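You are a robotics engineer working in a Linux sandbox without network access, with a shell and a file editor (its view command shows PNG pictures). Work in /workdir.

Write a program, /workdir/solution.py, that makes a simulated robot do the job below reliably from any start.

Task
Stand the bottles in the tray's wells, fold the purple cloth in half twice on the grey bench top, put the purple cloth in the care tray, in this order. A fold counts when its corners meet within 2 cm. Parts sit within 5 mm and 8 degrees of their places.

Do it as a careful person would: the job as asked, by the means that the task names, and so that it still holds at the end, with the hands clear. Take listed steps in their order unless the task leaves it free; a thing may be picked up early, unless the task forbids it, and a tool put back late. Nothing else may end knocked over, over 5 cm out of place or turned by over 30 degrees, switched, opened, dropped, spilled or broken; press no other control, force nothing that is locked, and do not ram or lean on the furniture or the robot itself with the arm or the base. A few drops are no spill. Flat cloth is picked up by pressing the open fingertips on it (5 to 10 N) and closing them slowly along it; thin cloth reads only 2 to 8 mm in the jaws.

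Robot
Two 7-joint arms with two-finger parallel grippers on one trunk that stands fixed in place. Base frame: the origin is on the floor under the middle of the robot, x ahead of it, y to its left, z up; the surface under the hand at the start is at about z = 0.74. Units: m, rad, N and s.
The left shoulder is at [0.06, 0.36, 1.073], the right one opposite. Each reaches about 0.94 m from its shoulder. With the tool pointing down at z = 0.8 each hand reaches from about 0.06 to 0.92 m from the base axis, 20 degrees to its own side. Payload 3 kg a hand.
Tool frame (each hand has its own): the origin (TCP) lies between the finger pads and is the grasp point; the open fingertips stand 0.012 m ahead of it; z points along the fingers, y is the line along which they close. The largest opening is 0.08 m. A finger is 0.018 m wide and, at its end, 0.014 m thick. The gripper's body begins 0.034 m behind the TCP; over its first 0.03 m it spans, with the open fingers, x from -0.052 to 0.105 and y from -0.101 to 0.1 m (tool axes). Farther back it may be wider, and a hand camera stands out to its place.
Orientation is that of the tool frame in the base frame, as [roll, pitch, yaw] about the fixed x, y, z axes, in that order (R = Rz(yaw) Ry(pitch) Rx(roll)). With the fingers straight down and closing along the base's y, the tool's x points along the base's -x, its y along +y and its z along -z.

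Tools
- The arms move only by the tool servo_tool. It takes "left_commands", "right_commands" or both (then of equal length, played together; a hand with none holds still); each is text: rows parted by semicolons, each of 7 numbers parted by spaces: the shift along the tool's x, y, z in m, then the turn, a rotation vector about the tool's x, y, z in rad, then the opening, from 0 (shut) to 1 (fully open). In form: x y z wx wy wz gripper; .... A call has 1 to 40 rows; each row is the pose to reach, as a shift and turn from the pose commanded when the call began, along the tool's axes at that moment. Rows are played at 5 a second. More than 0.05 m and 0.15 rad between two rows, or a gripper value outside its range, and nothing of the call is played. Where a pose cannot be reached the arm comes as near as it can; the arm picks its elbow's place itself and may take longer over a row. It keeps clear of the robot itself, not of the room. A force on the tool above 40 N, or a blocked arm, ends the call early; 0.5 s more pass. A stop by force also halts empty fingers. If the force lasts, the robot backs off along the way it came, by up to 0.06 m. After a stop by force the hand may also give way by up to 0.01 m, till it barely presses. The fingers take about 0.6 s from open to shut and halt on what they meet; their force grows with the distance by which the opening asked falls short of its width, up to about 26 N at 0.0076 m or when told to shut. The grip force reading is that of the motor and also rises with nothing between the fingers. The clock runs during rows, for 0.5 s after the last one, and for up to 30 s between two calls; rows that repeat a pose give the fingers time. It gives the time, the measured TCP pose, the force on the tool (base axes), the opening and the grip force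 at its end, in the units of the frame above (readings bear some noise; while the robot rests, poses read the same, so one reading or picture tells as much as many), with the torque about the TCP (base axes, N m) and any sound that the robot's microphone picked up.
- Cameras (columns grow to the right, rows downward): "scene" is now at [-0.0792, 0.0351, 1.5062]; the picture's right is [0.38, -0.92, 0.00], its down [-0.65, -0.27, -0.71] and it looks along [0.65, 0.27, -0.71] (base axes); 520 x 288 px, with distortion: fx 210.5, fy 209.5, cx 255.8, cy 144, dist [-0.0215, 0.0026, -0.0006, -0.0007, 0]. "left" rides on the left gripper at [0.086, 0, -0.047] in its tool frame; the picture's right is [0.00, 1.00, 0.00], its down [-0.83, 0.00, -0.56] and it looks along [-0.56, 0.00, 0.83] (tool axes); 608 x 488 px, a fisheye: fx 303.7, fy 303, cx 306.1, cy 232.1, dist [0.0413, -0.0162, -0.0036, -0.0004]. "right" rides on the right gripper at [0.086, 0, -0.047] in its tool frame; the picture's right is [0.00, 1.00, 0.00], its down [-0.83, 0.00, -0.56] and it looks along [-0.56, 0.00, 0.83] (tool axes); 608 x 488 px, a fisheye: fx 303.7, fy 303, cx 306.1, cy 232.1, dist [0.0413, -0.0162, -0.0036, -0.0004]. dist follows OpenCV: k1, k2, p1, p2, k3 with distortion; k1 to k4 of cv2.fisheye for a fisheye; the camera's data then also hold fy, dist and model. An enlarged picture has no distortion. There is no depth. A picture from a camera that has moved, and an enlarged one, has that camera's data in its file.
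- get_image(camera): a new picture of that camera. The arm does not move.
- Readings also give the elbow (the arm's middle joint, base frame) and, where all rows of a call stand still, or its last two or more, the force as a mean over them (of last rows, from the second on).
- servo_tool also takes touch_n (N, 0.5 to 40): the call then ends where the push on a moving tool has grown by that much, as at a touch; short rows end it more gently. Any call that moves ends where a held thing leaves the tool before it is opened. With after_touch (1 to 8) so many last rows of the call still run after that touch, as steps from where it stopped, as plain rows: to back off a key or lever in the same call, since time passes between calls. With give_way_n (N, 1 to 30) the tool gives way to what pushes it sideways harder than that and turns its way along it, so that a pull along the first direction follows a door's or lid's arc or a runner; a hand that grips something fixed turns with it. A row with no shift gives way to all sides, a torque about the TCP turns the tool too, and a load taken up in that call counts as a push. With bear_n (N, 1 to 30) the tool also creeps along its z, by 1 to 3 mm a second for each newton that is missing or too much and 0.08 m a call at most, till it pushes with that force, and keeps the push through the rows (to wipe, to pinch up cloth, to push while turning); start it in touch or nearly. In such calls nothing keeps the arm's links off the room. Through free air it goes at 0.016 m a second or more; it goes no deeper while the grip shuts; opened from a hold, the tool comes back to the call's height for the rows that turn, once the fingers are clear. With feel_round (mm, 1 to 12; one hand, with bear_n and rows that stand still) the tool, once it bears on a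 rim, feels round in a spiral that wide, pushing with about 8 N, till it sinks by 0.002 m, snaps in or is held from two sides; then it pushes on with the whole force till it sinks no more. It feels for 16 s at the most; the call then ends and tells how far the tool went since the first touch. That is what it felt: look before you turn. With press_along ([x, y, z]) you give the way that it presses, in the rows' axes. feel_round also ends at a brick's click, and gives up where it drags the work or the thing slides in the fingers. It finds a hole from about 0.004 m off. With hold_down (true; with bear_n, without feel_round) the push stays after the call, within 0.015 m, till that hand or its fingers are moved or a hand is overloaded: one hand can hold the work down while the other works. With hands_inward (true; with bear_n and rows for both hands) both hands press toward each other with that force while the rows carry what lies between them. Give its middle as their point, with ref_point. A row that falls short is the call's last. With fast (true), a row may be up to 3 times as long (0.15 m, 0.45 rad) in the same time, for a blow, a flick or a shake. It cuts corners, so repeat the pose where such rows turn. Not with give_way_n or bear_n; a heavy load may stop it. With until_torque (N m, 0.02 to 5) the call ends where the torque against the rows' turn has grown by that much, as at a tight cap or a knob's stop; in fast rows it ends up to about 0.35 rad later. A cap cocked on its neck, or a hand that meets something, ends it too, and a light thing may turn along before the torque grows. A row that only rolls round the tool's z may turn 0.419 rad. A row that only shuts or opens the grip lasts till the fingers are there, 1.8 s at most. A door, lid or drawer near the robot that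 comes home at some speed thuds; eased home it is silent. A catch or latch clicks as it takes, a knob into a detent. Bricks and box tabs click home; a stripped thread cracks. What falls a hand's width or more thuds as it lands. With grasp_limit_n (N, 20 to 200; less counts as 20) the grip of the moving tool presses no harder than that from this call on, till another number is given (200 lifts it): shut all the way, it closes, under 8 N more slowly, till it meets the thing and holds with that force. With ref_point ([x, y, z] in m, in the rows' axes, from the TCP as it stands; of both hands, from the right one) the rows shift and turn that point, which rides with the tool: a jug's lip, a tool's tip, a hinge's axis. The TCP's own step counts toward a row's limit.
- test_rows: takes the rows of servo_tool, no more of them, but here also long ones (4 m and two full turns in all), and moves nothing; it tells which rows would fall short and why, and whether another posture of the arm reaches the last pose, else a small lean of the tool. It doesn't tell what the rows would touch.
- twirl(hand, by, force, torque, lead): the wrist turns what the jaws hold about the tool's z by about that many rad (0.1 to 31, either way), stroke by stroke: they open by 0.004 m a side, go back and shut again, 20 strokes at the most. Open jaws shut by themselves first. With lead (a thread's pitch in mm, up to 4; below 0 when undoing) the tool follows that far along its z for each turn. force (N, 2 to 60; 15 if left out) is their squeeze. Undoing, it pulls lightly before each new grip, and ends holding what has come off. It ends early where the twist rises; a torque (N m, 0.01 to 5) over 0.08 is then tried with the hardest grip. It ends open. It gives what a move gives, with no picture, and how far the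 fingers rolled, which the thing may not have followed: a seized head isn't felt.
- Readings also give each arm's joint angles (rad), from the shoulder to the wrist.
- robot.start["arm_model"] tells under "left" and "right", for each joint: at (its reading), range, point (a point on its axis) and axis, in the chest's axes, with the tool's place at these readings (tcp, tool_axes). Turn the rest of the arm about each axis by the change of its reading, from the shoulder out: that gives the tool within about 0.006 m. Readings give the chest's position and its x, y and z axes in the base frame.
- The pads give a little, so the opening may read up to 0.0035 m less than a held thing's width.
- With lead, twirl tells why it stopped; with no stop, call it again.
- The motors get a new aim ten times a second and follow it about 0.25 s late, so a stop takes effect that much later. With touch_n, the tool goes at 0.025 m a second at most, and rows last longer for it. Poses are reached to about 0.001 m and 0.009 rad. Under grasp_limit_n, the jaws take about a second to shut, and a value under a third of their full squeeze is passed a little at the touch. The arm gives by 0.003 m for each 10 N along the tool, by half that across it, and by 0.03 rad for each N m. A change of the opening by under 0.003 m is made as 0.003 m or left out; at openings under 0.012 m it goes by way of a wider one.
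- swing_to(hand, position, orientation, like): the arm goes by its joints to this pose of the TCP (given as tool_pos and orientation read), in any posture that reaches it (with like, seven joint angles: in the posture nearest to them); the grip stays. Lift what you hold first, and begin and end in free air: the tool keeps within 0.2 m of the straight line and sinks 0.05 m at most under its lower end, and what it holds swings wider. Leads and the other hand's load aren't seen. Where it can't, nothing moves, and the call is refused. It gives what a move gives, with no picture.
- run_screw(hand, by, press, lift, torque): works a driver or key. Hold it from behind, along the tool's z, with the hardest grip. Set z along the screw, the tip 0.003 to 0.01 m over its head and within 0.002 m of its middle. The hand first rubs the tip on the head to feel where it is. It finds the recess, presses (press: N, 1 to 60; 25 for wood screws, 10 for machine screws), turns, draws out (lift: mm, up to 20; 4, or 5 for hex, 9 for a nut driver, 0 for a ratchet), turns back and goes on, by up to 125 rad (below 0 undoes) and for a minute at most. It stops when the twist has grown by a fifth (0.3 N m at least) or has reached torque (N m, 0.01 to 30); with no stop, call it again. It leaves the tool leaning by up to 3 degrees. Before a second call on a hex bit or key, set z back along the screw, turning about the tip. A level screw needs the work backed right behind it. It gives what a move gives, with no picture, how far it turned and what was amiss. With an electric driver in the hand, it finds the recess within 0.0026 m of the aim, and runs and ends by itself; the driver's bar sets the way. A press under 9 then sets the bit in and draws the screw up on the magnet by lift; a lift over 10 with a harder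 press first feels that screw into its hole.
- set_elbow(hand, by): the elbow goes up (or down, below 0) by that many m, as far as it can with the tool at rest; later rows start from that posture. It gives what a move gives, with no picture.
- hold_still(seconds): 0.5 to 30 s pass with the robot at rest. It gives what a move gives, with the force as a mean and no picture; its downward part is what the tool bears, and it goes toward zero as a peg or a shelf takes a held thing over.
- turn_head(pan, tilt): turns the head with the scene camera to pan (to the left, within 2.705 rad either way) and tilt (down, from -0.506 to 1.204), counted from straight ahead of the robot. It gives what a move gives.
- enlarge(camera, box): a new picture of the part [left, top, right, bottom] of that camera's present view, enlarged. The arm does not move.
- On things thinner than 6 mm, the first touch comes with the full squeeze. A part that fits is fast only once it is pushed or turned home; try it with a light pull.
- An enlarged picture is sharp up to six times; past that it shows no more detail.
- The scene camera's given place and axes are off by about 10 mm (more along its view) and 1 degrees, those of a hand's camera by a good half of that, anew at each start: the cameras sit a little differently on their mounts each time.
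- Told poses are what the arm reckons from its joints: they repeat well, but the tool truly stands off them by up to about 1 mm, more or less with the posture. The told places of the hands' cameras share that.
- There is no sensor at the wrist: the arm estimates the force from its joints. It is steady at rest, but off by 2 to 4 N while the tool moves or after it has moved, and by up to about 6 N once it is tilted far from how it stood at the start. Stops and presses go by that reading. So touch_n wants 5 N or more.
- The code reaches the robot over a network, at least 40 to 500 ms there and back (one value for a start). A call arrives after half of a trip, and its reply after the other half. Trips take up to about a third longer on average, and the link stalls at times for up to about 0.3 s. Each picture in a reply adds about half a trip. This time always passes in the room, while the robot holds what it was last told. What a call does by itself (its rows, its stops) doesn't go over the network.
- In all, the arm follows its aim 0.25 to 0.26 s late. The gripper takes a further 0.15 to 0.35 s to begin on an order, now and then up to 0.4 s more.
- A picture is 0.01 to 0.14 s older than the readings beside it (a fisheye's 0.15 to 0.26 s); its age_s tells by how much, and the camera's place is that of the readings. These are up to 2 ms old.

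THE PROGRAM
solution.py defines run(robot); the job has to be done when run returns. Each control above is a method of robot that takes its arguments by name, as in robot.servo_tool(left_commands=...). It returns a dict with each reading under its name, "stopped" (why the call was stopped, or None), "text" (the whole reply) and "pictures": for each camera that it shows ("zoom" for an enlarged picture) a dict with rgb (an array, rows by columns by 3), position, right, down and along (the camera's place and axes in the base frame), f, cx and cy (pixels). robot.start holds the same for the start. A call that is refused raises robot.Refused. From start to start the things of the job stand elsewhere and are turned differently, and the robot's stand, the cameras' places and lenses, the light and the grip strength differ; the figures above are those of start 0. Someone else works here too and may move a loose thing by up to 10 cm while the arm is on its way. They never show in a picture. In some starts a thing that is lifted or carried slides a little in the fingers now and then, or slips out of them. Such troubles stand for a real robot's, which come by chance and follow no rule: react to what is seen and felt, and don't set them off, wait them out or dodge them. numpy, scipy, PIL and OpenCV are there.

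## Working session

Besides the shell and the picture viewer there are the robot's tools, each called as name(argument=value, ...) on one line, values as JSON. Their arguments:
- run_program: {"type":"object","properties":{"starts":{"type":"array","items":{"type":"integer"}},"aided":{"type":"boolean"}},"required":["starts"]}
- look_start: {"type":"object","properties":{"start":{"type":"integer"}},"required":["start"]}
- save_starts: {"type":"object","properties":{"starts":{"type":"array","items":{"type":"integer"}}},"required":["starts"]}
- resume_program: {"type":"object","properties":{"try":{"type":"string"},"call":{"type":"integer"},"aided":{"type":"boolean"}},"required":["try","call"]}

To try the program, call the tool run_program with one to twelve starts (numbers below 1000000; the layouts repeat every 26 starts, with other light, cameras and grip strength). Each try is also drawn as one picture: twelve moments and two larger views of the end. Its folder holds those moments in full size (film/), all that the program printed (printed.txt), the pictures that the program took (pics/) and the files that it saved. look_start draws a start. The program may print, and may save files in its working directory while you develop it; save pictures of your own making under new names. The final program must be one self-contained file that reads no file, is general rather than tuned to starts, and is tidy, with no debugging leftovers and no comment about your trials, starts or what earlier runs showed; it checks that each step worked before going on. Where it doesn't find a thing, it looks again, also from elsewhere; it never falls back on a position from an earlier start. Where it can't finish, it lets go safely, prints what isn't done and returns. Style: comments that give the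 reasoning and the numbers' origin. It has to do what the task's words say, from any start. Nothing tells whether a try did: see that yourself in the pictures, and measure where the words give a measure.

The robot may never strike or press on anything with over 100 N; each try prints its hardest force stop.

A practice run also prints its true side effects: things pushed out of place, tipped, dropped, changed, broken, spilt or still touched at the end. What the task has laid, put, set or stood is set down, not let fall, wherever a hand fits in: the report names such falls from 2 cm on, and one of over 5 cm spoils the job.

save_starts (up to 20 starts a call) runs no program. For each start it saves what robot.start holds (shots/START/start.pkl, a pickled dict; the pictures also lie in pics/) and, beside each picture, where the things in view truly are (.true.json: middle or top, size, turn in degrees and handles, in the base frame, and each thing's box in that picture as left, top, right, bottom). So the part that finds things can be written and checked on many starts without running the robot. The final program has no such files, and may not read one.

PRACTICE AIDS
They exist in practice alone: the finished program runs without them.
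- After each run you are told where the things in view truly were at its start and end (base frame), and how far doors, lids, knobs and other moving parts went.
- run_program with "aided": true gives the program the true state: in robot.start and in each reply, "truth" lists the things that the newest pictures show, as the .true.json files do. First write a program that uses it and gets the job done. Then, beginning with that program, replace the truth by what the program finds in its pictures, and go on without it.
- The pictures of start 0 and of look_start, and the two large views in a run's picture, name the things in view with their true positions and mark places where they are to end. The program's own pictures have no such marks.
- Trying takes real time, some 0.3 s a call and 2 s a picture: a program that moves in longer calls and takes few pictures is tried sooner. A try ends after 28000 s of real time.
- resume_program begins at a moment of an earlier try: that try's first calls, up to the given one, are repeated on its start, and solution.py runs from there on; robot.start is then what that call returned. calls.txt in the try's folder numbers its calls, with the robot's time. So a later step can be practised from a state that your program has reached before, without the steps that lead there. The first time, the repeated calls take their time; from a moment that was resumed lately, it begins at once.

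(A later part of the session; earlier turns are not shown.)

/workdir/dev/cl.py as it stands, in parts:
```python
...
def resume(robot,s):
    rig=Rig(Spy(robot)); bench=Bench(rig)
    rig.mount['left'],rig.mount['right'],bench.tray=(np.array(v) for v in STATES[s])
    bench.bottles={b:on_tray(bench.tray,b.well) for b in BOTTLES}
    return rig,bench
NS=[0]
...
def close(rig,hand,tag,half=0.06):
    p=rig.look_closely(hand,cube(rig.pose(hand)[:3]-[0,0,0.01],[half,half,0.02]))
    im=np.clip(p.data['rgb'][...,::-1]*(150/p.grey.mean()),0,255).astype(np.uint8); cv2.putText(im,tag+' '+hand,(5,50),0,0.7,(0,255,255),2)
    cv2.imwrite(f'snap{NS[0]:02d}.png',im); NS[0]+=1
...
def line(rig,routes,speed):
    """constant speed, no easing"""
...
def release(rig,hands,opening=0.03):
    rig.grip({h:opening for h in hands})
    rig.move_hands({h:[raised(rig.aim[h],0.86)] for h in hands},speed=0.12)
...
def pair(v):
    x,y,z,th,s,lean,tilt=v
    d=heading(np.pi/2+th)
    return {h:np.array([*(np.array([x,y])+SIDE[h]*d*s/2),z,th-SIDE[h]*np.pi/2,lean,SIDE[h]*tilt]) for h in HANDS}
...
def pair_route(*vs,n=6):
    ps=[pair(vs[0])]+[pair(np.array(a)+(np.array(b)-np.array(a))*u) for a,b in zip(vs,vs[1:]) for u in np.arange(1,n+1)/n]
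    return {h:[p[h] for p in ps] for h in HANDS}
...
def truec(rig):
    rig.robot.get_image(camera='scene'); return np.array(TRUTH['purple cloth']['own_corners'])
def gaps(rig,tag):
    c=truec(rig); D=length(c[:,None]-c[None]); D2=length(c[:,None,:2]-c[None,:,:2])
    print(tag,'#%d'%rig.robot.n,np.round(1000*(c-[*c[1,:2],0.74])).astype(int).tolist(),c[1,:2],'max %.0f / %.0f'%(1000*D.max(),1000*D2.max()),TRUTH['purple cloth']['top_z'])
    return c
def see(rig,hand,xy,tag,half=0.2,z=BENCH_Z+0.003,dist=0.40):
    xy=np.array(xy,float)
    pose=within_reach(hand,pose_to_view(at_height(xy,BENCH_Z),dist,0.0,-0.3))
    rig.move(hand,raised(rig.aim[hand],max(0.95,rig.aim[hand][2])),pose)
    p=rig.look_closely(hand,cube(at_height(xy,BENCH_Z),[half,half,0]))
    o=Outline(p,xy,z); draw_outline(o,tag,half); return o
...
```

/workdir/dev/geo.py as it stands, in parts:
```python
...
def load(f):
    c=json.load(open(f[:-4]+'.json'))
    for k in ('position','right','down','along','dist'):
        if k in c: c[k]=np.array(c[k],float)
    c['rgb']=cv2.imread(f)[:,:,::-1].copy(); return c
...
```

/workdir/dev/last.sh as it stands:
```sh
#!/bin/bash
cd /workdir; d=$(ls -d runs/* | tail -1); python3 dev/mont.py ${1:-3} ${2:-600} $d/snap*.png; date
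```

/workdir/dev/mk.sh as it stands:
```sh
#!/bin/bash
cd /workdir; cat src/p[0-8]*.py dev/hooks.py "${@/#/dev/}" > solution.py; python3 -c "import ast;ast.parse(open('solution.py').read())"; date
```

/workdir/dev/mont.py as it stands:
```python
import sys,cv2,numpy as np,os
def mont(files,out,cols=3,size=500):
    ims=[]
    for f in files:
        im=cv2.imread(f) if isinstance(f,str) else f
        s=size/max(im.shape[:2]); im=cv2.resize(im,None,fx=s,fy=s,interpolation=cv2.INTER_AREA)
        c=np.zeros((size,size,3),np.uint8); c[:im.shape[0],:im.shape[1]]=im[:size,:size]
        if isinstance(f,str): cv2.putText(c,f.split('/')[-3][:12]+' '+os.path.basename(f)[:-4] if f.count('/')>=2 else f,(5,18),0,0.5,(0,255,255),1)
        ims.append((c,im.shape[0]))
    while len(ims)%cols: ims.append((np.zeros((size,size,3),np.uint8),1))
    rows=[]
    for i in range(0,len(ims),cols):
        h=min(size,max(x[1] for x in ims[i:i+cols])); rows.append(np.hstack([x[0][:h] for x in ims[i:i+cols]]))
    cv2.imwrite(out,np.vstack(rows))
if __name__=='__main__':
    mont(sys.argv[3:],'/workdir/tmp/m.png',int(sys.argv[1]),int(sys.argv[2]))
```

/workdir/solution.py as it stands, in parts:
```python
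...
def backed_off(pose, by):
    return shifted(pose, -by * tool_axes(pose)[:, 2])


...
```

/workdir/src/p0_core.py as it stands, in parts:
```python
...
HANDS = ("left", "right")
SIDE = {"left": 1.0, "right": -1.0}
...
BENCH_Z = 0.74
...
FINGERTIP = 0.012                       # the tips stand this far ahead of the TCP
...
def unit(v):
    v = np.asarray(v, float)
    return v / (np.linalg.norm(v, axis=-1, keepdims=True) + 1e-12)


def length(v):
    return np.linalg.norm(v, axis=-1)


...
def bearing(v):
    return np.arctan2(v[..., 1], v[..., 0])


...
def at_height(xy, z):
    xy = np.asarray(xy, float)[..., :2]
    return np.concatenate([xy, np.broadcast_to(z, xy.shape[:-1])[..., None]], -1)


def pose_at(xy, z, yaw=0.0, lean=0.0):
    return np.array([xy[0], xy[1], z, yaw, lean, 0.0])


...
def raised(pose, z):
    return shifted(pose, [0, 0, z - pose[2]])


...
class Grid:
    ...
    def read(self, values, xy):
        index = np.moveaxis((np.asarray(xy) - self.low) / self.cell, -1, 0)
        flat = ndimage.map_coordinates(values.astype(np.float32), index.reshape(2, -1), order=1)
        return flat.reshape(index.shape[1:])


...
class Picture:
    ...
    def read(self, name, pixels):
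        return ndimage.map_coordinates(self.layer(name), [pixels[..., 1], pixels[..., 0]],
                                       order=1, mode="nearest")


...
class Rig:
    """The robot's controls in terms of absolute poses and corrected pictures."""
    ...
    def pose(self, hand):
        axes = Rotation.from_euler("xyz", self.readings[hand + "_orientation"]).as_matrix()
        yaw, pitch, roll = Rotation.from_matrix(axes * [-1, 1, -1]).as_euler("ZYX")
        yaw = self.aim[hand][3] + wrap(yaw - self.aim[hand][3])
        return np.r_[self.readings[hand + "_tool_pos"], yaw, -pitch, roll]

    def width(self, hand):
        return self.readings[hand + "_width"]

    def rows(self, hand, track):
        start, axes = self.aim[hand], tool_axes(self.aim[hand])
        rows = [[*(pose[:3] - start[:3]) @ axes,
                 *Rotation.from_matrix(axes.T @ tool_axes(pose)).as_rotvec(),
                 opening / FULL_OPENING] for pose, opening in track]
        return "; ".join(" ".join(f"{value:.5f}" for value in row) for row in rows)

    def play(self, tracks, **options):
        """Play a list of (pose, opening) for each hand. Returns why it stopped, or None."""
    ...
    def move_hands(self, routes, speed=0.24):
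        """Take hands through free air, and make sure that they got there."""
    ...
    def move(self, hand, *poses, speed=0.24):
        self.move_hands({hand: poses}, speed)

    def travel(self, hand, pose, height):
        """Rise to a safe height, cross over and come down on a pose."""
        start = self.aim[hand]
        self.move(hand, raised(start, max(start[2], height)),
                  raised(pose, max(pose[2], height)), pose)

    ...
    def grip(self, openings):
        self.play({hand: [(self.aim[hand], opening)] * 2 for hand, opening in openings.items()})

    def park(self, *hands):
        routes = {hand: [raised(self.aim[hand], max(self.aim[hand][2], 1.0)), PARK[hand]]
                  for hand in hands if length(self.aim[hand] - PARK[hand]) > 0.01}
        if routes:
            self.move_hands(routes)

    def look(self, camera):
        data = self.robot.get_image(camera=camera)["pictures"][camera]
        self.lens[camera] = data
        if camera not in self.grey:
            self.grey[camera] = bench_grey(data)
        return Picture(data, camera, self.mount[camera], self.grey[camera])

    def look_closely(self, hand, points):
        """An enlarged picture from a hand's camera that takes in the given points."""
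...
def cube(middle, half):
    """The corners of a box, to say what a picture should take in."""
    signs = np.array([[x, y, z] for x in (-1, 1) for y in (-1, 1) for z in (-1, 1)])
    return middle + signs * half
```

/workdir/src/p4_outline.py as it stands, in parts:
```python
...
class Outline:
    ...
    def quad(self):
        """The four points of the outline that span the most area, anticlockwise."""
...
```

View /workdir/tmp/m.png

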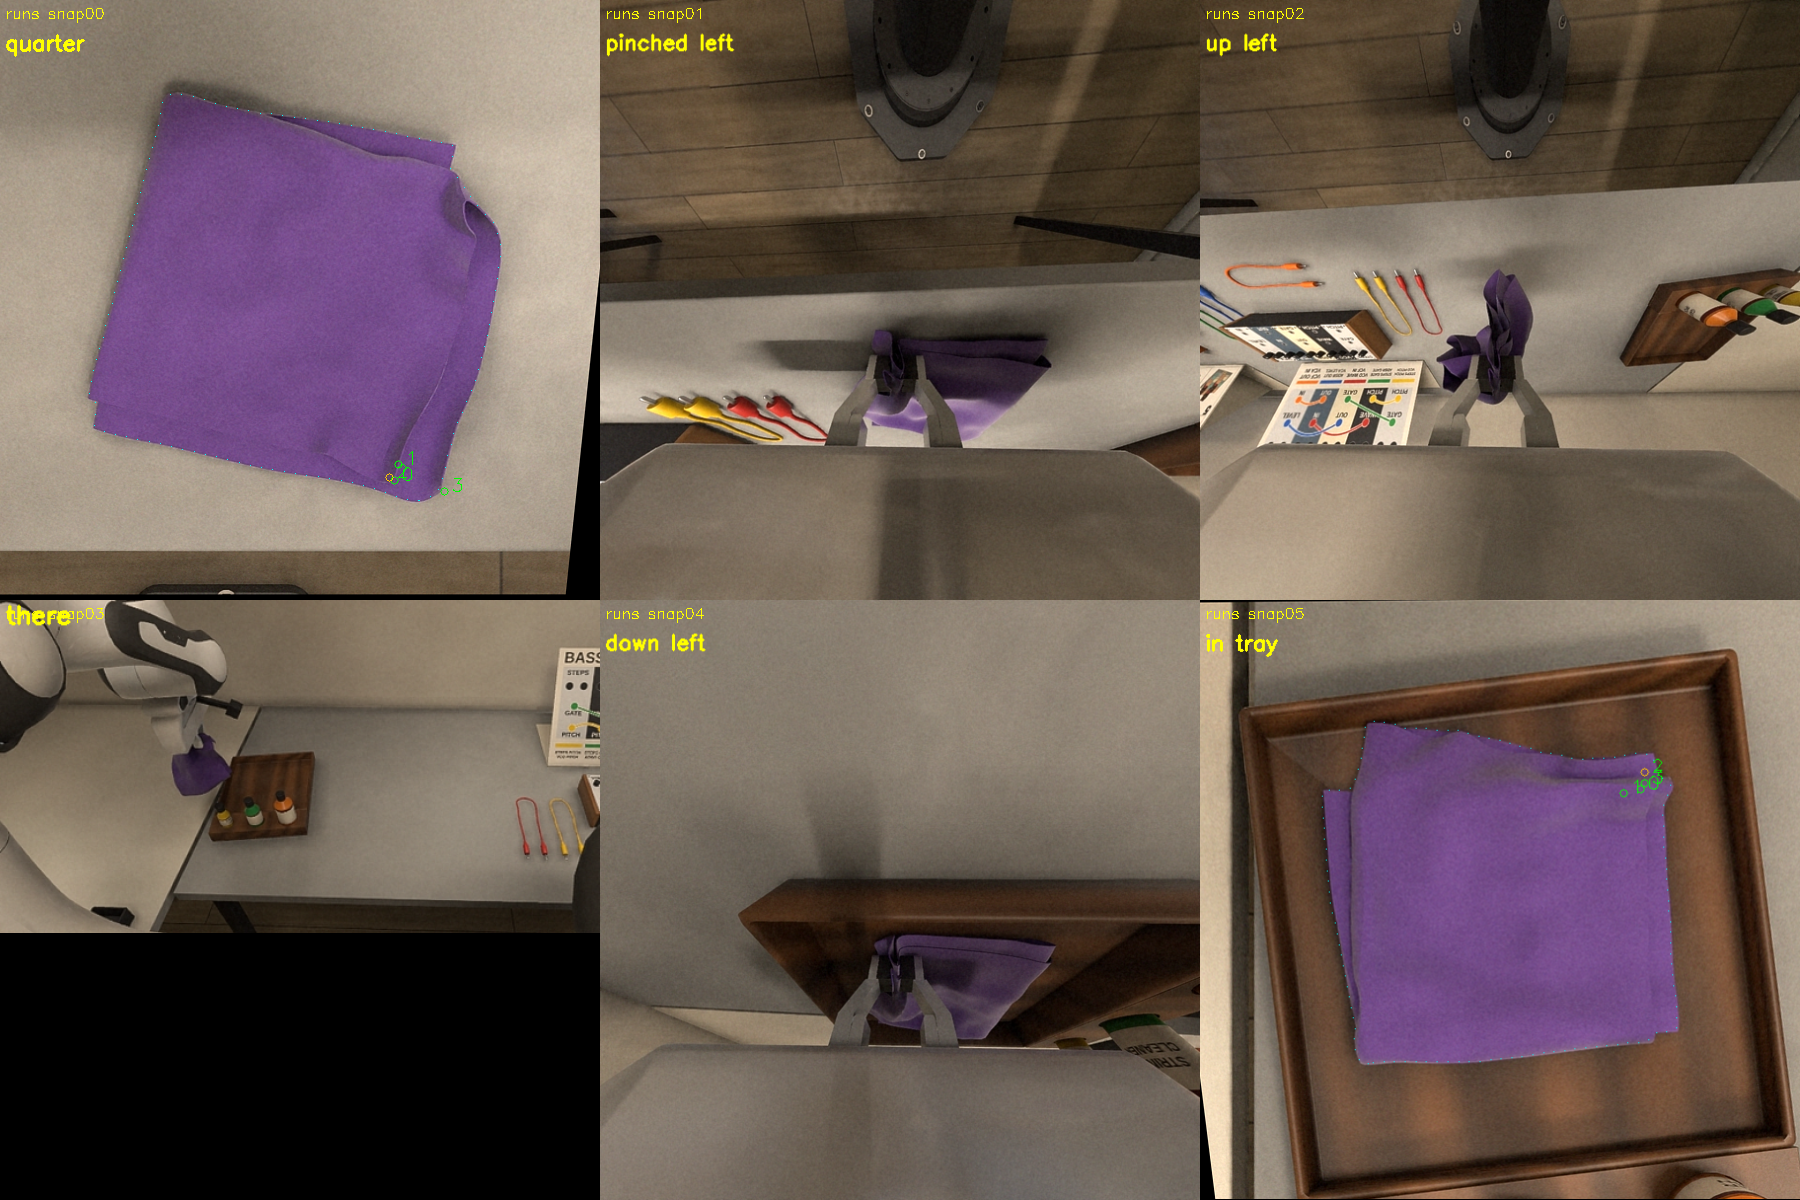

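```bash
cd /workdir && for r in 012 013 014 015 016 023; do echo == $r; cut -c1-190 runs/${r}_start1/printed.txt | head -14; done
```

```text
== 012
start #6 [[0.623, 0.108, 0.741], [0.658, 0.025, 0.744], [0.735, 0.132, 0.77], [0.624, 0.167, 0.741]] 0.24 0.789
Traceback (most recent call last):
  File "solution.py", line 1052, in run
    rig.move('right',raised(rig.aim['right'],0.95),pose_at([0.72,0.15],1.16),speed=0.2)
    ~~~~~~~~^^^^^^^^^^^^^^^^^^^^^^^^^^^^^^^^^^^^^^^^^^^^^^^^^^^^^^^^^^^^^^^^^^^^^^^^^^^
  File "solution.py", line 330, in move
    self.move_hands({hand: poses}, speed)
    ~~~~~~~~~~~~~~~^^^^^^^^^^^^^^^^^^^^^^
  File "solution.py", line 327, in move_hands
    raise Setback(f"the {hand} hand fell short of its pose")
== 013
start t=165 #4 [[0.623, 0.108, 0.741], [0.658, 0.025, 0.744], [0.735, 0.132, 0.77], [0.624, 0.167, 0.741]] 0.24 0.789 w 0.0799 0.0799
hang t=191 #12 [[0.693, 0.068, 0.863], [0.695, 0.116, 1.132], [0.733, 0.097, 0.902], [0.662, 0.109, 0.761]] 0.13 1.145 w 0.0799 0.0017
laid #17 [[0.551, 0.023, 0.741], [0.456, -0.129, 0.772], [0.609, 0.028, 0.75], [0.567, 0.068, 0.745]] 0.3 0.78
pinched t=223 #25 [[0.548, 0.007, 0.74], [0.469, -0.141, 0.772], [0.579, 0.011, 0.741], [0.534, 0.038, 0.746]] 0.23 0.779 w 0.0029 0.0017
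up t=228 #28 [[0.553, 0.055, 0.924], [0.549, -0.104, 1.073], [0.553, 0.113, 0.963], [0.503, 0.128, 0.99]] 0.21 1.083 w 0.0029 0.0017
0.23054134119502295 [1.1, -12.0, -0.7] [-1.6, 11.5, 0.1] 0.0029 0.0017
taut t=230 #31 [[0.567, 0.055, 0.925], [0.548, -0.107, 1.074], [0.57, 0.079, 0.929], [0.501, 0.13, 0.991]] 0.16 1.08 w 0.0029 0.0017
== 014
hang t=234 #3 [[0.848, 0.05, 0.917], [0.824, -0.102, 1.054], [0.847, 0.054, 0.918], [0.779, 0.124, 0.964]] 0.17 1.063 w 0.0029 0.0017
down t=239 #6 [[0.594, 0.023, 0.744], [0.471, -0.1, 0.752], [0.617, 0.089, 0.746], [0.469, 0.118, 0.742]] 0.3 0.772 w 0.0029 0.0017
laid #13 [[0.601, 0.015, 0.744], [0.466, -0.099, 0.758], [0.634, 0.09, 0.745], [0.471, 0.115, 0.742]] 0.36 0.764
== 015
start t=256 #2 [[0.601, 0.015, 0.744], [0.466, -0.099, 0.758], [0.634, 0.09, 0.745], [0.471, 0.115, 0.742]] 0.36 0.764 w 0.0298 0.0298
widths 0.0019 0.0019
taut at 0.2618004774632774 [0.4, -1.5, -0.3] [-1.5, 1.6, 0.6] 0.0019 0.0022
hang t=296 #18 [[0.82, -0.137, 0.807], [0.827, -0.123, 1.046], [0.827, 0.162, 1.031], [0.809, 0.136, 0.76]] 0.1 1.053 w 0.0019 0.0022
down t=301 #21 [[0.711, -0.144, 0.743], [0.49, -0.123, 0.76], [0.48, 0.164, 0.746], [0.749, 0.137, 0.741]] 0.85 0.773 w 0.0019 0.0019
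laid #28 [[0.711, -0.144, 0.743], [0.444, -0.124, 0.746], [0.47, 0.164, 0.753], [0.749, 0.137, 0.741]] 0.93 0.756
== 016
start #3 [[0.711, -0.144, 0.743], [0.444, -0.124, 0.746], [0.47, 0.164, 0.753], [0.749, 0.137, 0.741]] w 0.03 0.03
lifted #16 [[0.702, -0.14, 0.749], [0.45, -0.119, 0.746], [0.484, 0.168, 0.753], [0.743, 0.136, 0.761]] w 0.0017 0.0019
{'left': array([ 0.7394,  0.1258,  0.8   , -1.7052,  0.    ,  0.    ]), 'right': array([ 0.6987, -0.1309,  0.8   ,  1.4364,  0.    ,  0.    ])}
over #20 [[0.472, -0.123, 0.743], [0.432, -0.113, 0.747], [0.477, 0.167, 0.753], [0.491, 0.161, 0.752]] w 0.0017 0.0019
{'left': array([ 0.4883,  0.1504,  0.765 , -1.7052,  0.    ,  0.    ]), 'right': array([ 0.4655, -0.1138,  0.765 ,  1.4364,  0.    ,  0.    ])}
folded #26 [[0.425, -0.116, 0.745], [0.432, -0.114, 0.745], [0.47, 0.167, 0.752], [0.474, 0.16, 0.765]] 0.49 0.766
== 023
ironed #7 [[0.425, -0.116, 0.745], [0.432, -0.114, 0.745], [0.465, 0.167, 0.745], [0.465, 0.162, 0.755]] w 0.0 0.0
lifted #22 [[0.436, -0.095, 0.745], [0.443, -0.096, 0.746], [0.468, 0.15, 0.767], [0.464, 0.156, 0.785]] w 0.0024 0.0024
over #26 [[0.431, -0.103, 0.744], [0.438, -0.105, 0.743], [0.444, -0.084, 0.753], [0.442, -0.077, 0.77]] w 0.0026 0.0024
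open #30 [[0.432, -0.103, 0.745], [0.44, -0.104, 0.744], [0.441, -0.077, 0.761], [0.437, -0.096, 0.771]] w 0.0396 0.0396
wiped #32 [[0.432, -0.103, 0.742], [0.439, -0.105, 0.742], [0.433, -0.101, 0.76], [0.427, -0.125, 0.742]] w 0.0396 0.0396
folded #37 [[0.432, -0.103, 0.742], [0.439, -0.105, 0.742], [0.433, -0.101, 0.76], [0.427, -0.125, 0.742]] 0.27 0.764
```

```bash
cd /workdir && ls runs/026_start1/pics | tail; python3 -c "
import cv2,glob
f=sorted(glob.glob('runs/026_start1/pics/*zoom*.png'))[-1]; im=cv2.imread(f); print(f,im.shape)"; ls runs/016_start1/*.png runs/023_start1/*.png
```

```text
284_zoom.json
284_zoom.png
286_scene.json
286_scene.png
287_zoom.json
287_zoom.png
290_scene.json
290_scene.png
292_zoom.json
292_zoom.png
runs/026_start1/pics/292_zoom.png (608, 608, 3)
runs/016_start1/film.png
runs/016_start1/snap00.png
runs/016_start1/snap01.png
runs/016_start1/snap02.png
runs/016_start1/snap03.png
runs/016_start1/snap04.png
runs/023_start1/film.png
runs/023_start1/snap00.png
runs/023_start1/snap01.png
runs/023_start1/snap02.png
runs/023_start1/snap03.png
runs/023_start1/snap04.png
runs/023_start1/snap05.png
runs/023_start1/snap06.png
runs/023_start1/snap07.png
```

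```bash
cd /workdir && cat > dev/e6.py <<'E'
def run(robot):
    rig,bench=resume(robot,1)
    for h in HANDS: rig.look(h)
    h='left'
    c=gaps(rig,'start')
    K=c[:,:2].mean(0); g=unit(np.array([0.733,0.418])-K)
    rig.opening[h]=0
    yaw=1.69-np.pi
    rig.travel(h,pose_at(K+0.03*g,0.80,yaw),0.93)
    def side(tag):
        rig.move(h,pose_at(K+[0,-0.03],0.80,yaw,0.3)); 
        p=rig.look_closely(h,cube(at_height(K,0.76),[0.04,0.04,0.02]))
        im=np.clip(p.data['rgb'][...,::-1]*(220/p.grey.mean()),0,255).astype(np.uint8); cv2.putText(im,tag,(5,50),0,0.7,(0,255,255),2)
        cv2.imwrite(f'snap{NS[0]:02d}.png',im); NS[0]+=1
    side('before')
    for z in (0.770,0.766):
        rig.move(h,pose_at(K+0.035*g,0.79,yaw),pose_at(K+0.035*g,z+0.003,yaw),speed=0.1)
        rig.move(h,pose_at(K+0.002*g,z,yaw),speed=0.04)
        gaps(rig,'stroked %.3f'%z)
        rig.move(h,raised(rig.aim[h],0.80),speed=0.1)
        c=gaps(rig,'free')
    side('stroked')
    K=c[:,:2].mean(0)
    rig.move(h,pose_at(K+0.005*g,0.80,yaw),pose_at(K+0.005*g,0.772,yaw),speed=0.1)
    rig.play({h:[(raised(rig.aim[h],z),0) for z in np.arange(0.770,0.755,-0.0015)]},touch_n=5)
    gaps(rig,'pressed'); print(rig.pose(h))
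    rig.move(h,raised(rig.aim[h],0.80),speed=0.1)
    c=gaps(rig,'free')
    side('pressed')
    rig.robot.hold_still(seconds=10); gaps(rig,'later')
E
dev/mk.sh cl.py e6.py; tail -2 runs/026_start1/calls.txt | cut -c1-100
```

```text
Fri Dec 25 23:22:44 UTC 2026
244 510.3 s servo_tool
245 510.6 s enlarge
```

resume_program(try="026_start1", call=245, aided=true)

```text
start 1: the program ran to its end; ended at 558 s after 27 calls; force stops 0; side effects: none; picture: runs/027_start1/film.png
truly, at the start (base frame, m): care tray middle [0.689, 0.408, 0.755], turned 97.0 degrees; polish bottle middle [0.607, -0.142, 0.795], turned 56.0 degrees; cleaner bottle middle [0.737, -0.103, 0.789], turned 100.0 degrees; oil bottle middle [0.544, 0.225, 0.783], turned 33.0 degrees; purple cloth middle [0.702, 0.105, 0.758], its own corners [[0.623, 0.108, 0.741], [0.658, 0.025, 0.744], [0.735, 0.132, 0.77], [0.624, 0.167, 0.741]], 24% lying open; grey bench top top [0.749, -0.467, 0.74], turned -90.0 degrees; tray top [0.717, 0.412, 0.745], turned 97.0 degrees; red plug middle [0.531, -0.225, 0.746], turned -90.0 degrees; red lead middle [0.631, -0.245, 0.743]; red plug middle [0.531, -0.265, 0.746], turned -90.0 degrees; yellow plug middle [0.531, -0.31, 0.746], turned -90.0 degrees; yellow lead middle [0.63, -0.33, 0.743]; yellow plug middle [0.531, -0.35, 0.746], turned -90.0 degrees; tape tray middle [0.27, 0.624, 0.757], turned 0.0 degrees; orange plug middle [0.53, -0.461, 0.746], turned -180.0 degrees; orange plug middle [0.49, -0.461, 0.746], turned 180.0 degrees
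truly, at the end (base frame, m): care tray middle [0.689, 0.408, 0.755], turned 97.0 degrees; polish bottle middle [0.589, 0.327, 0.8], turned 49.0 degrees; cleaner bottle middle [0.579, 0.399, 0.794], turned 70.0 degrees; oil bottle middle [0.572, 0.467, 0.788], turned -8.0 degrees; purple cloth middle [0.736, 0.414, 0.75], its own corners [[0.798, 0.352, 0.746], [0.786, 0.369, 0.746], [0.81, 0.344, 0.751], [0.821, 0.346, 0.746]], 28% lying open; grey bench top top [0.749, -0.467, 0.74], turned -90.0 degrees; tray top [0.717, 0.412, 0.745], turned 97.0 degrees; orange plug middle [0.49, -0.461, 0.746], turned 180.0 degrees; orange plug middle [0.53, -0.461, 0.746], turned -180.0 degrees; yellow plug middle [0.531, -0.35, 0.746], turned -90.0 degrees; orange lead middle [0.51, -0.56, 0.743]; yellow plug middle [0.531, -0.31, 0.746], turned -90.0 degrees; red plug middle [0.531, -0.265, 0.746], turned -90.0 degrees; modular synthesizer middle [0.67, -0.535, 0.772], turned -90.0 degrees; yellow lead middle [0.63, -0.33, 0.743]; red plug middle [0.531, -0.225, 0.746], turned -90.0 degrees
start #3 [[2, -8, 9], [0, 0, 6], [10, -10, 26], [5, -10, 5]] [0.784 0.362] max 24 / 14 0.769
stroked 0.770 #9 [[6, -13, 6], [0, 0, 5], [17, -20, 14], [27, -17, 6]] [0.787 0.364] max 32 / 32 0.769
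free #11 [[5, -13, 6], [0, 0, 5], [16, -20, 16], [26, -17, 6]] [0.787 0.364] max 31 / 31 0.769
stroked 0.766 #14 [[11, -17, 5], [0, 0, 5], [18, -25, 17], [32, -20, 6]] [0.787 0.368] max 38 / 38 0.769
free #16 [[10, -15, 6], [0, 0, 6], [18, -23, 17], [31, -19, 6]] [0.787 0.367] max 36 / 36 0.769
pressed #21 [[13, -17, 5], [0, 0, 5], [26, -25, 7], [37, -24, 6]] [0.786 0.369] max 44 / 44 0.769
[ 0.7986  0.3574  0.7603 -1.4556 -0.002  -0.0016]
free #23 [[12, -17, 6], [0, 0, 6], [24, -25, 11], [35, -23, 6]] [0.786 0.369] max 42 / 42 0.769
later #27 [[12, -17, 6], [0, 0, 6], [24, -25, 11], [35, -23, 6]] [0.786 0.369] max 42 / 42 0.769
```

```bash
cd /workdir && dev/last.sh 3 500
```

```text
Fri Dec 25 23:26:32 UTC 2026
```

View /workdir/tmp/m.png

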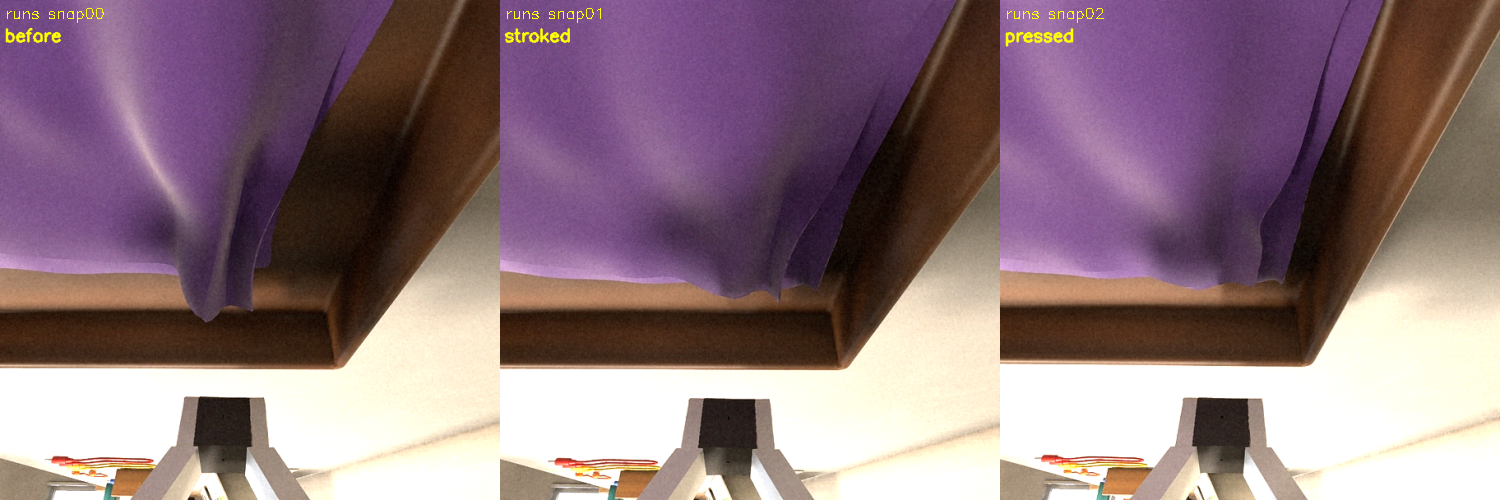

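```bash
cd /workdir && python3 - <<'E'
import json,glob
r=[]
for s in range(26):
    for f in glob.glob(f'shots/{s}/pics/000_scene.true.json'):
        T={t['name']:t for t in json.load(open(f))['things']}
        b=T['grey bench top']; r.append((s,round(b['top'][0]-b['size'][1]/2,3),b['yaw']))
print(r)
E
cat > dev/e7.py <<'E'
import re
def run(robot):
    rig=Rig(robot)
    rig.move_hands({h:[p] for h,p in pair([0.5,0,0.95,0,0.3,0,0]).items()})
    def why(t):
        if 'short' not in t: return 'ok'
        return ''.join(f'{m[0][0]}{m[1]}{m[2][:14]}|{m[3]}' for m in re.findall(r'(\w+) hand would fall short: [^(]*\(row (\d): (?:the arm would )?([^;]*); short by ([\d.]+)',t)[:1]) or t[:80]
    for x in (0.285,0.335,0.385):
      for y in (0.0,0.12):
        for lean in (0.0,0.3):
          out=[]
          for tilt in (0.5,0.8,1.1):
            way=[pair([0.45,y,0.85,0,0.2,lean,tilt/2]),pair([x,y,0.80,0,0.115,lean,tilt]),pair([x,y,0.745,0,0.115,lean,tilt])]
            out.append(why(robot.test_rows(**{h+'_commands':rig.rows(h,[(w[h],0.04) for w in way]) for h in HANDS})['text']))
          print('two',x,y,lean,out)
    rig.park('right')
    for x in (0.285,0.335,0.385):
      for y in (-0.05,0.12):
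        for th in (0,-0.6):
          out=[]
          for tilt in (0.5,0.8,1.1,1.4):
            way=[pair([0.45,y,0.85,th,0,0,tilt/2]),pair([x,y,0.80,th,0,0,tilt]),pair([x,y,0.745,th,0,0,tilt])]
            out.append(why(robot.test_rows(left_commands=rig.rows('left',[(w['left'],0.04) for w in way]))['text']))
          print('one',x,y,th,out)
E
dev/mk.sh cl.py e7.py
```

```text
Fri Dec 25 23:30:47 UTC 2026Traceback (most recent call last):
  File "<stdin>", line 6, in <module>
KeyError: 'grey bench top'
```

run_program(starts=[0], aided=true)

```text
start 0: the program ran to its end; ended at 29 s after 86 calls; force stops 0; side effects: none; picture: runs/028_start0/film.png
truly, at the start (base frame, m): care tray middle [0.67, 0.457, 0.755], turned 95.0 degrees; polish bottle middle [0.634, -0.049, 0.795], turned 98.0 degrees; cleaner bottle middle [0.615, 0.041, 0.789], turned 89.0 degrees; oil bottle middle [0.692, -0.035, 0.783], turned 64.0 degrees; purple cloth middle [0.588, 0.246, 0.758], its own corners [[0.495, 0.262, 0.741], [0.497, 0.189, 0.747], [0.644, 0.268, 0.743], [0.565, 0.347, 0.771]], 23% lying open; tray top [0.698, 0.46, 0.745], turned 95.0 degrees; red plug middle [0.481, -0.125, 0.746], turned -90.0 degrees; red lead middle [0.581, -0.145, 0.743]; red plug middle [0.481, -0.165, 0.746], turned -90.0 degrees; yellow plug middle [0.481, -0.21, 0.746], turned -90.0 degrees; yellow lead middle [0.58, -0.23, 0.743]; yellow plug middle [0.481, -0.25, 0.746], turned -90.0 degrees; orange plug middle [0.48, -0.36, 0.746], turned -180.0 degrees
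truly, at the end (base frame, m): care tray middle [0.67, 0.457, 0.755], turned 95.0 degrees; polish bottle middle [0.634, -0.049, 0.795], turned 98.0 degrees; cleaner bottle middle [0.615, 0.041, 0.789], turned 89.0 degrees; oil bottle middle [0.692, -0.035, 0.783], turned 64.0 degrees; purple cloth middle [0.588, 0.246, 0.758], its own corners [[0.495, 0.262, 0.741], [0.497, 0.189, 0.747], [0.644, 0.268, 0.743], [0.565, 0.347, 0.771]], 23% lying open; tray top [0.698, 0.46, 0.745], turned 95.0 degrees; red plug middle [0.481, -0.125, 0.746], turned -90.0 degrees; orange lead middle [0.46, -0.46, 0.743]; orange plug middle [0.44, -0.36, 0.746], turned -180.0 degrees; orange plug middle [0.48, -0.36, 0.746], turned -180.0 degrees; red lead middle [0.581, -0.145, 0.743]; red plug middle [0.481, -0.165, 0.746], turned -90.0 degrees; modular synthesizer middle [0.62, -0.435, 0.772], turned -90.0 degrees; blue plug middle [0.481, -0.62, 0.746], turned -90.0 degrees; yellow plug middle [0.481, -0.25, 0.746], turned -90.0 degrees; yellow plug middle [0.481, -0.21, 0.746], turned -90.0 degrees
two 0.285 0.0 0.0 ['ok', 'l3meet the robot|0.022', 'l3meet the robot|0.053']
two 0.285 0.0 0.3 ['ok', 'l2meet the robot|0.035', 'l3meet the robot|0.05']
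two 0.285 0.12 0.0 ['ok', 'l3meet the robot|0.022', 'l3meet the robot|0.053']
two 0.285 0.12 0.3 ['l2meet the robot|0.041', 'l2meet the robot|0.082', 'l1joint 6 at its|0.008']
two 0.335 0.0 0.0 ['ok', 'ok', 'ok']
two 0.335 0.0 0.3 ['ok', 'l2meet the robot|0.012', 'ok']
two 0.335 0.12 0.0 ['ok', 'ok', 'ok']
two 0.335 0.12 0.3 ['l3meet the other|0.025', 'l2joint 5, 7 at |0.075', 'l1joint 6 at its|0.008']
two 0.385 0.0 0.0 ['ok', 'ok', 'ok']
two 0.385 0.0 0.3 ['ok', 'l3meet the other|0.042', 'ok']
two 0.385 0.12 0.0 ['ok', 'ok', 'ok']
two 0.385 0.12 0.3 ['ok', 'l2meet the other|0.03', 'l1joint 6 at its|0.008']
one 0.285 -0.05 0 ['ok', 'l3meet the robot|0.022', 'l3meet the robot|0.053', 'l2meet the robot|0.019']
one 0.285 -0.05 -0.6 ['ok', 'ok', 'l3meet the robot|0.037', 'l3meet the robot|0.021']
one 0.285 0.12 0 ['ok', 'l3meet the robot|0.022', 'l3meet the robot|0.053', 'l2meet the robot|0.019']
one 0.285 0.12 -0.6 ['ok', 'ok', 'l2joint 5 at its|0.079', 'l2joint 5 at its|0.124']
one 0.335 -0.05 0 ['ok', 'ok', 'ok', 'l3meet the robot|0.014']
one 0.335 -0.05 -0.6 ['ok', 'ok', 'ok', 'l3meet the robot|0.007']
one 0.335 0.12 0 ['ok', 'ok', 'ok', 'l3meet the robot|0.014']
one 0.335 0.12 -0.6 ['ok', 'l3joint 5 at its|0.051', 'l2joint 5 at its|0.056', 'l2joint 5 at its|0.09']
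one 0.385 -0.05 0 ['ok', 'ok', 'ok', 'l3meet the robot|0.003']
one 0.385 -0.05 -0.6 ['ok', 'ok', 'ok', 'ok']
one 0.385 0.12 0 ['ok', 'ok', 'ok', 'l3meet the robot|0.005']
one 0.385 0.12 -0.6 ['ok', 'l3joint 5 at its|0.042', 'l2joint 5 at its|0.036', 'l2joint 5 at its|0.057']
```

```bash
cd /workdir && cat >> dev/cl.py <<'E'
def shove(rig,h,at,yaw,to,turn,op=0.07,lift=0.002):
    rig.opening[h]=op
    P=pose_at(at,0.775,yaw)
    rig.travel(h,P,0.85)
    rig.play({h:[(raised(P,z),op) for z in np.arange(0.770,0.7504,-0.0015)]},touch_n=5)
    z=rig.pose(h)[2]; print('shove z',z); z=max(z,0.7535)+lift
    rig.move(h,pose_at(at,z,yaw),speed=0.05)
    n=int(max(abs(turn)/0.09,length(np.array(to)-at)/0.015))+1
    r=rig.play({h:[(pose_at(np.array(at)+(np.array(to)-at)*u,z,yaw+turn*u),op) for u in np.r_[np.arange(1,n+1)/n,1]]})
    if r: print('shove stop',r)
    rig.move(h,raised(rig.aim[h],0.84),speed=0.12)
def edge_pose(h,E,y,t,half,zt=0.008):
    T=np.array([E-0.004,y,BENCH_Z+zt-np.sin(t)*half])-FINGERTIP*np.array([np.sin(t),0,-np.cos(t)])
    return np.r_[T,-SIDE[h]*np.pi/2,0,SIDE[h]*t]
def edge_grasp(rig,ys,E,t=0.7,op=0.056):
    for h in ys: rig.opening[h]=op
    P={h:edge_pose(h,E,y,t,op/2) for h,y in ys.items()}
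    rig.move_hands({h:[raised(rig.aim[h],max(0.88,rig.aim[h][2])),raised(backed_off(P[h],0.05),0.86),backed_off(P[h],0.05)] for h in ys})
    rig.move_hands({h:[P[h]] for h in ys},0.08)
    ops=np.linspace(op,0,9)[1:]; lag=np.r_[op,ops]
    r=rig.play({h:[(edge_pose(h,E,y,t,l/2),o) for o,l in zip(np.r_[ops,0,0],np.r_[lag,0])] for h,y in ys.items()})
    if r: print('grasp stop',r)
    rig.grip({h:0.0 for h in ys})
E
cat > dev/e6.py <<'E'
def run(robot):
    rig,bench=resume(robot,1); E=0.405
    for h in HANDS: rig.look(h)
    rig.park('right')
    o=see(rig,'left',[0.52,0.02],'strip',0.19); q=o.quad()
    c=truec(rig); ax=bearing(c[2:,:2].mean(0)-c[:2,:2].mean(0))
    shove(rig,'left',q.mean(0),ax-np.pi/2,[E-0.03+0.1415,0.0],-ax)
    o=see(rig,'left',[0.52,0.0],'turned',0.19); q=o.quad(); c=gaps(rig,'turned'); print(q)
    near=q[np.argsort(q[:,0])[:2]]; y=near[:,1].mean()
    edge_grasp(rig,{'left':y+0.057,'right':y-0.057},E)
    c=gaps(rig,'grasped'); print(rig.width('left'),rig.width('right'))
    for h in HANDS: close(rig,h,'grasped',0.05)
    x0=E; x1=c[2:,0].mean()-0.022
    line(rig,pair_route([E-0.012,y,0.76,0,0.114,0,0.7],[E+0.02,y,0.82,0,0.114,0,0.5],[E+0.11,y,0.86,0,0.114,0,0.25],[x1-0.07,y,0.83,0,0.114,0,0],[x1-0.025,y,0.785,0,0.114,0,0],n=1),0.1)
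    c=gaps(rig,'hover'); print(rig.pose('left'))
    close(rig,'left','hover',0.07)
    x1=c[2:,0].mean()-0.020; dy=c[2:,1].mean()-c[:2,1].mean()
    line(rig,pair_route([x1,y+dy,0.766,0,0.114,0,0],n=1),0.05)
    c=gaps(rig,'down'); print(rig.pose('left'))
    release(rig,HANDS,0.05)
    c=gaps(rig,'free')
    rig.park('right')
    o=see(rig,'left',[0.59,0.0],'quarter',0.13)
E
dev/mk.sh cl.py e6.py
```

```text
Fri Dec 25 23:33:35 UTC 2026
```

resume_program(try="016_start1", call=182, aided=true)

```text
start 1: the program ran to its end; ended at 444 s after 31 calls; force stops 0; side effects: none; picture: runs/029_start1/film.png
truly, at the start (base frame, m): care tray middle [0.689, 0.408, 0.755], turned 97.0 degrees; polish bottle middle [0.607, -0.142, 0.795], turned 56.0 degrees; cleaner bottle middle [0.737, -0.103, 0.789], turned 100.0 degrees; oil bottle middle [0.544, 0.225, 0.783], turned 33.0 degrees; purple cloth middle [0.702, 0.105, 0.758], its own corners [[0.623, 0.108, 0.741], [0.658, 0.025, 0.744], [0.735, 0.132, 0.77], [0.624, 0.167, 0.741]], 24% lying open; grey bench top top [0.749, -0.467, 0.74], turned -90.0 degrees; tray top [0.717, 0.412, 0.745], turned 97.0 degrees; red plug middle [0.531, -0.225, 0.746], turned -90.0 degrees; red lead middle [0.631, -0.245, 0.743]; red plug middle [0.531, -0.265, 0.746], turned -90.0 degrees; yellow plug middle [0.531, -0.31, 0.746], turned -90.0 degrees; yellow lead middle [0.63, -0.33, 0.743]; yellow plug middle [0.531, -0.35, 0.746], turned -90.0 degrees; tape tray middle [0.27, 0.624, 0.757], turned 0.0 degrees; orange plug middle [0.53, -0.461, 0.746], turned -180.0 degrees; orange plug middle [0.49, -0.461, 0.746], turned 180.0 degrees
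truly, at the end (base frame, m): care tray middle [0.689, 0.408, 0.755], turned 97.0 degrees; polish bottle middle [0.589, 0.327, 0.8], turned 49.0 degrees; cleaner bottle middle [0.579, 0.399, 0.794], turned 70.0 degrees; oil bottle middle [0.572, 0.467, 0.788], turned -8.0 degrees; purple cloth middle [0.514, 0.019, 0.743], its own corners [[0.425, -0.116, 0.745], [0.432, -0.114, 0.745], [0.471, 0.167, 0.752], [0.474, 0.159, 0.765]], 49% lying open; tray top [0.717, 0.412, 0.745], turned 97.0 degrees; orange plug middle [0.49, -0.461, 0.746], turned 180.0 degrees; orange plug middle [0.53, -0.461, 0.746], turned -180.0 degrees; yellow plug middle [0.531, -0.35, 0.746], turned -90.0 degrees; orange lead middle [0.51, -0.56, 0.743]; yellow plug middle [0.531, -0.31, 0.746], turned -90.0 degrees; red plug middle [0.531, -0.225, 0.746], turned -90.0 degrees; red lead middle [0.631, -0.245, 0.743]; red plug middle [0.531, -0.265, 0.746], turned -90.0 degrees; modular synthesizer middle [0.67, -0.535, 0.772], turned -90.0 degrees; yellow lead middle [0.63, -0.33, 0.743]
shove z 0.7541
turned #13 [[-7, -2, 5], [0, 0, 5], [39, 281, 12], [42, 273, 25]] [ 0.432 -0.114] max 287 / 287 0.766
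[[ 0.4252 -0.114 ]
 [ 0.5666 -0.1345]
 [ 0.6007  0.1631]
 [ 0.4706  0.1748]]
grasped #18 [[-7, -2, 5], [0, 0, 5], [39, 281, 12], [42, 273, 25]] [ 0.432 -0.114] max 287 / 287 0.766
0.0 0.0
hover #22 [[-7, -2, 5], [0, 0, 5], [39, 281, 12], [42, 273, 25]] [ 0.432 -0.114] max 287 / 287 0.766
[ 0.4251  0.0887  0.784  -1.5706 -0.      0.0036]
down #25 [[-7, -2, 5], [0, 0, 5], [39, 281, 12], [42, 273, 25]] [ 0.432 -0.114] max 287 / 287 0.766
[ 0.4528  0.3665  0.7662 -1.5706  0.001   0.0056]
free #28 [[-7, -2, 5], [0, 0, 5], [39, 281, 12], [42, 273, 25]] [ 0.432 -0.114] max 287 / 287 0.766
```

```bash
cd /workdir && dev/last.sh 3 500
```

```text
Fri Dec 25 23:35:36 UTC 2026
```

View /workdir/tmp/m.png

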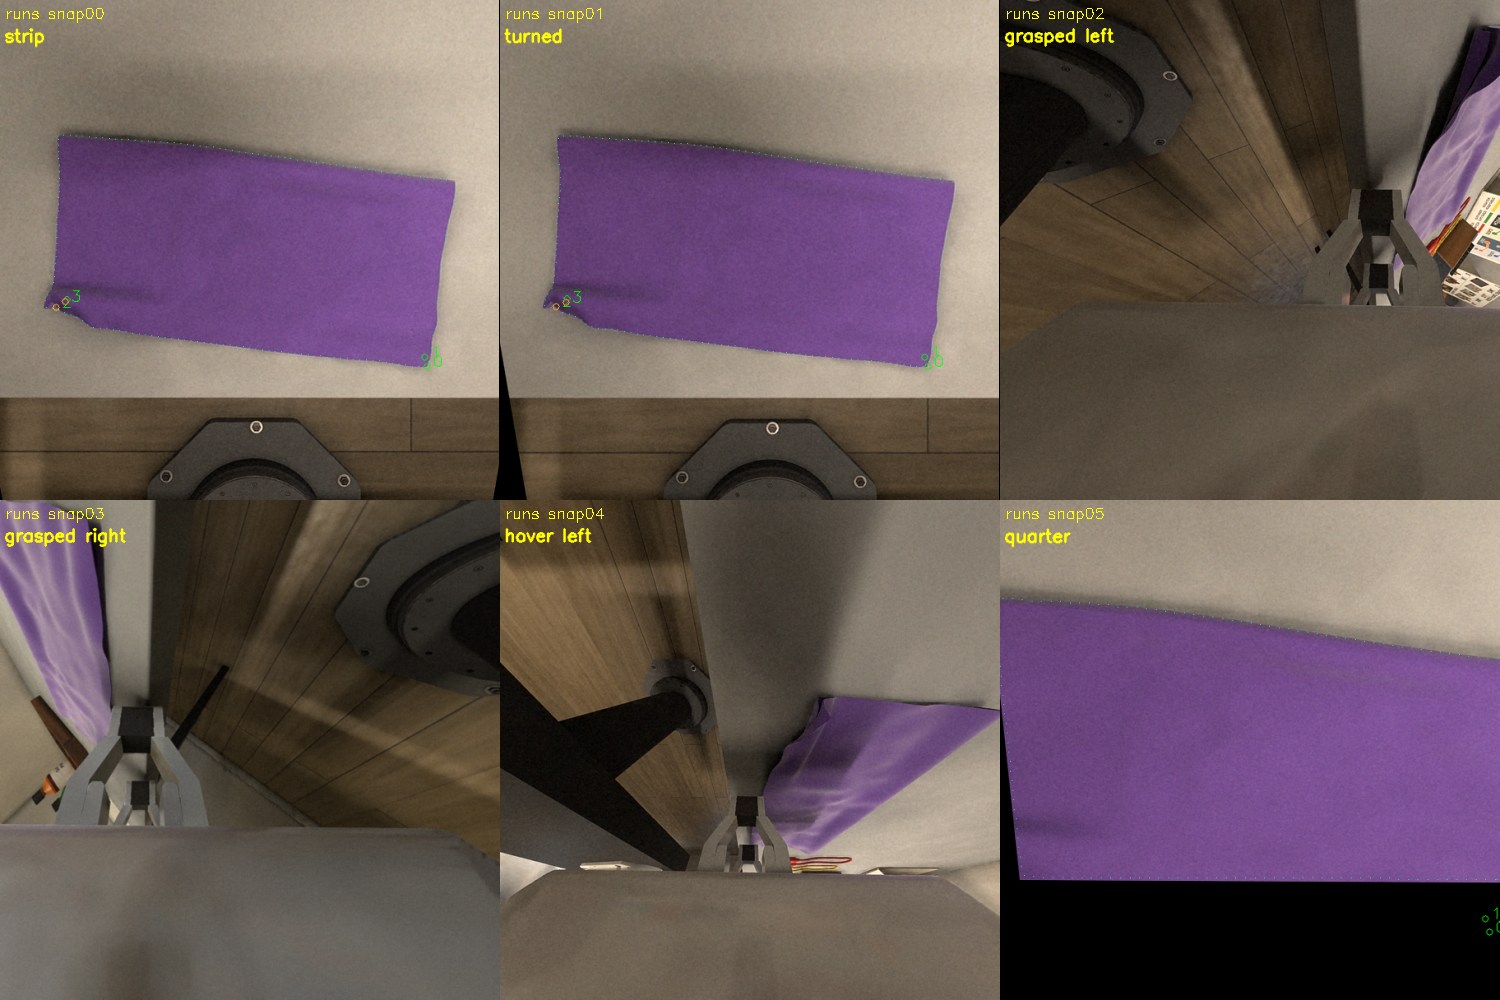

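```bash
cd /workdir && python3 - <<'E'
s=open('dev/cl.py').read()
s=s.replace("""    z=rig.pose(h)[2]; print('shove z',z); z=max(z,0.7535)+lift
    rig.move(h,pose_at(at,z,yaw),speed=0.05)
""","""    z=rig.aim[h][2]
""").replace("for u in np.r_[np.arange(1,n+1)/n,1]]})","for u in np.r_[0,np.arange(1,n+1)/n,1]]},bear_n=4)")
open('dev/cl.py','w').write(s)
s=open('dev/e6.py').read()
s=s.replace("    near=q[","    assert q[:,0].min()<E-0.015\n    near=q[")
s=s.replace("    x0=E;","    assert rig.width('left')>0.0005\n    x0=E;")
open('dev/e6.py','w').write(s)
E
dev/mk.sh cl.py e6.py
```

```text
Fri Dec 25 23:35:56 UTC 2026
```

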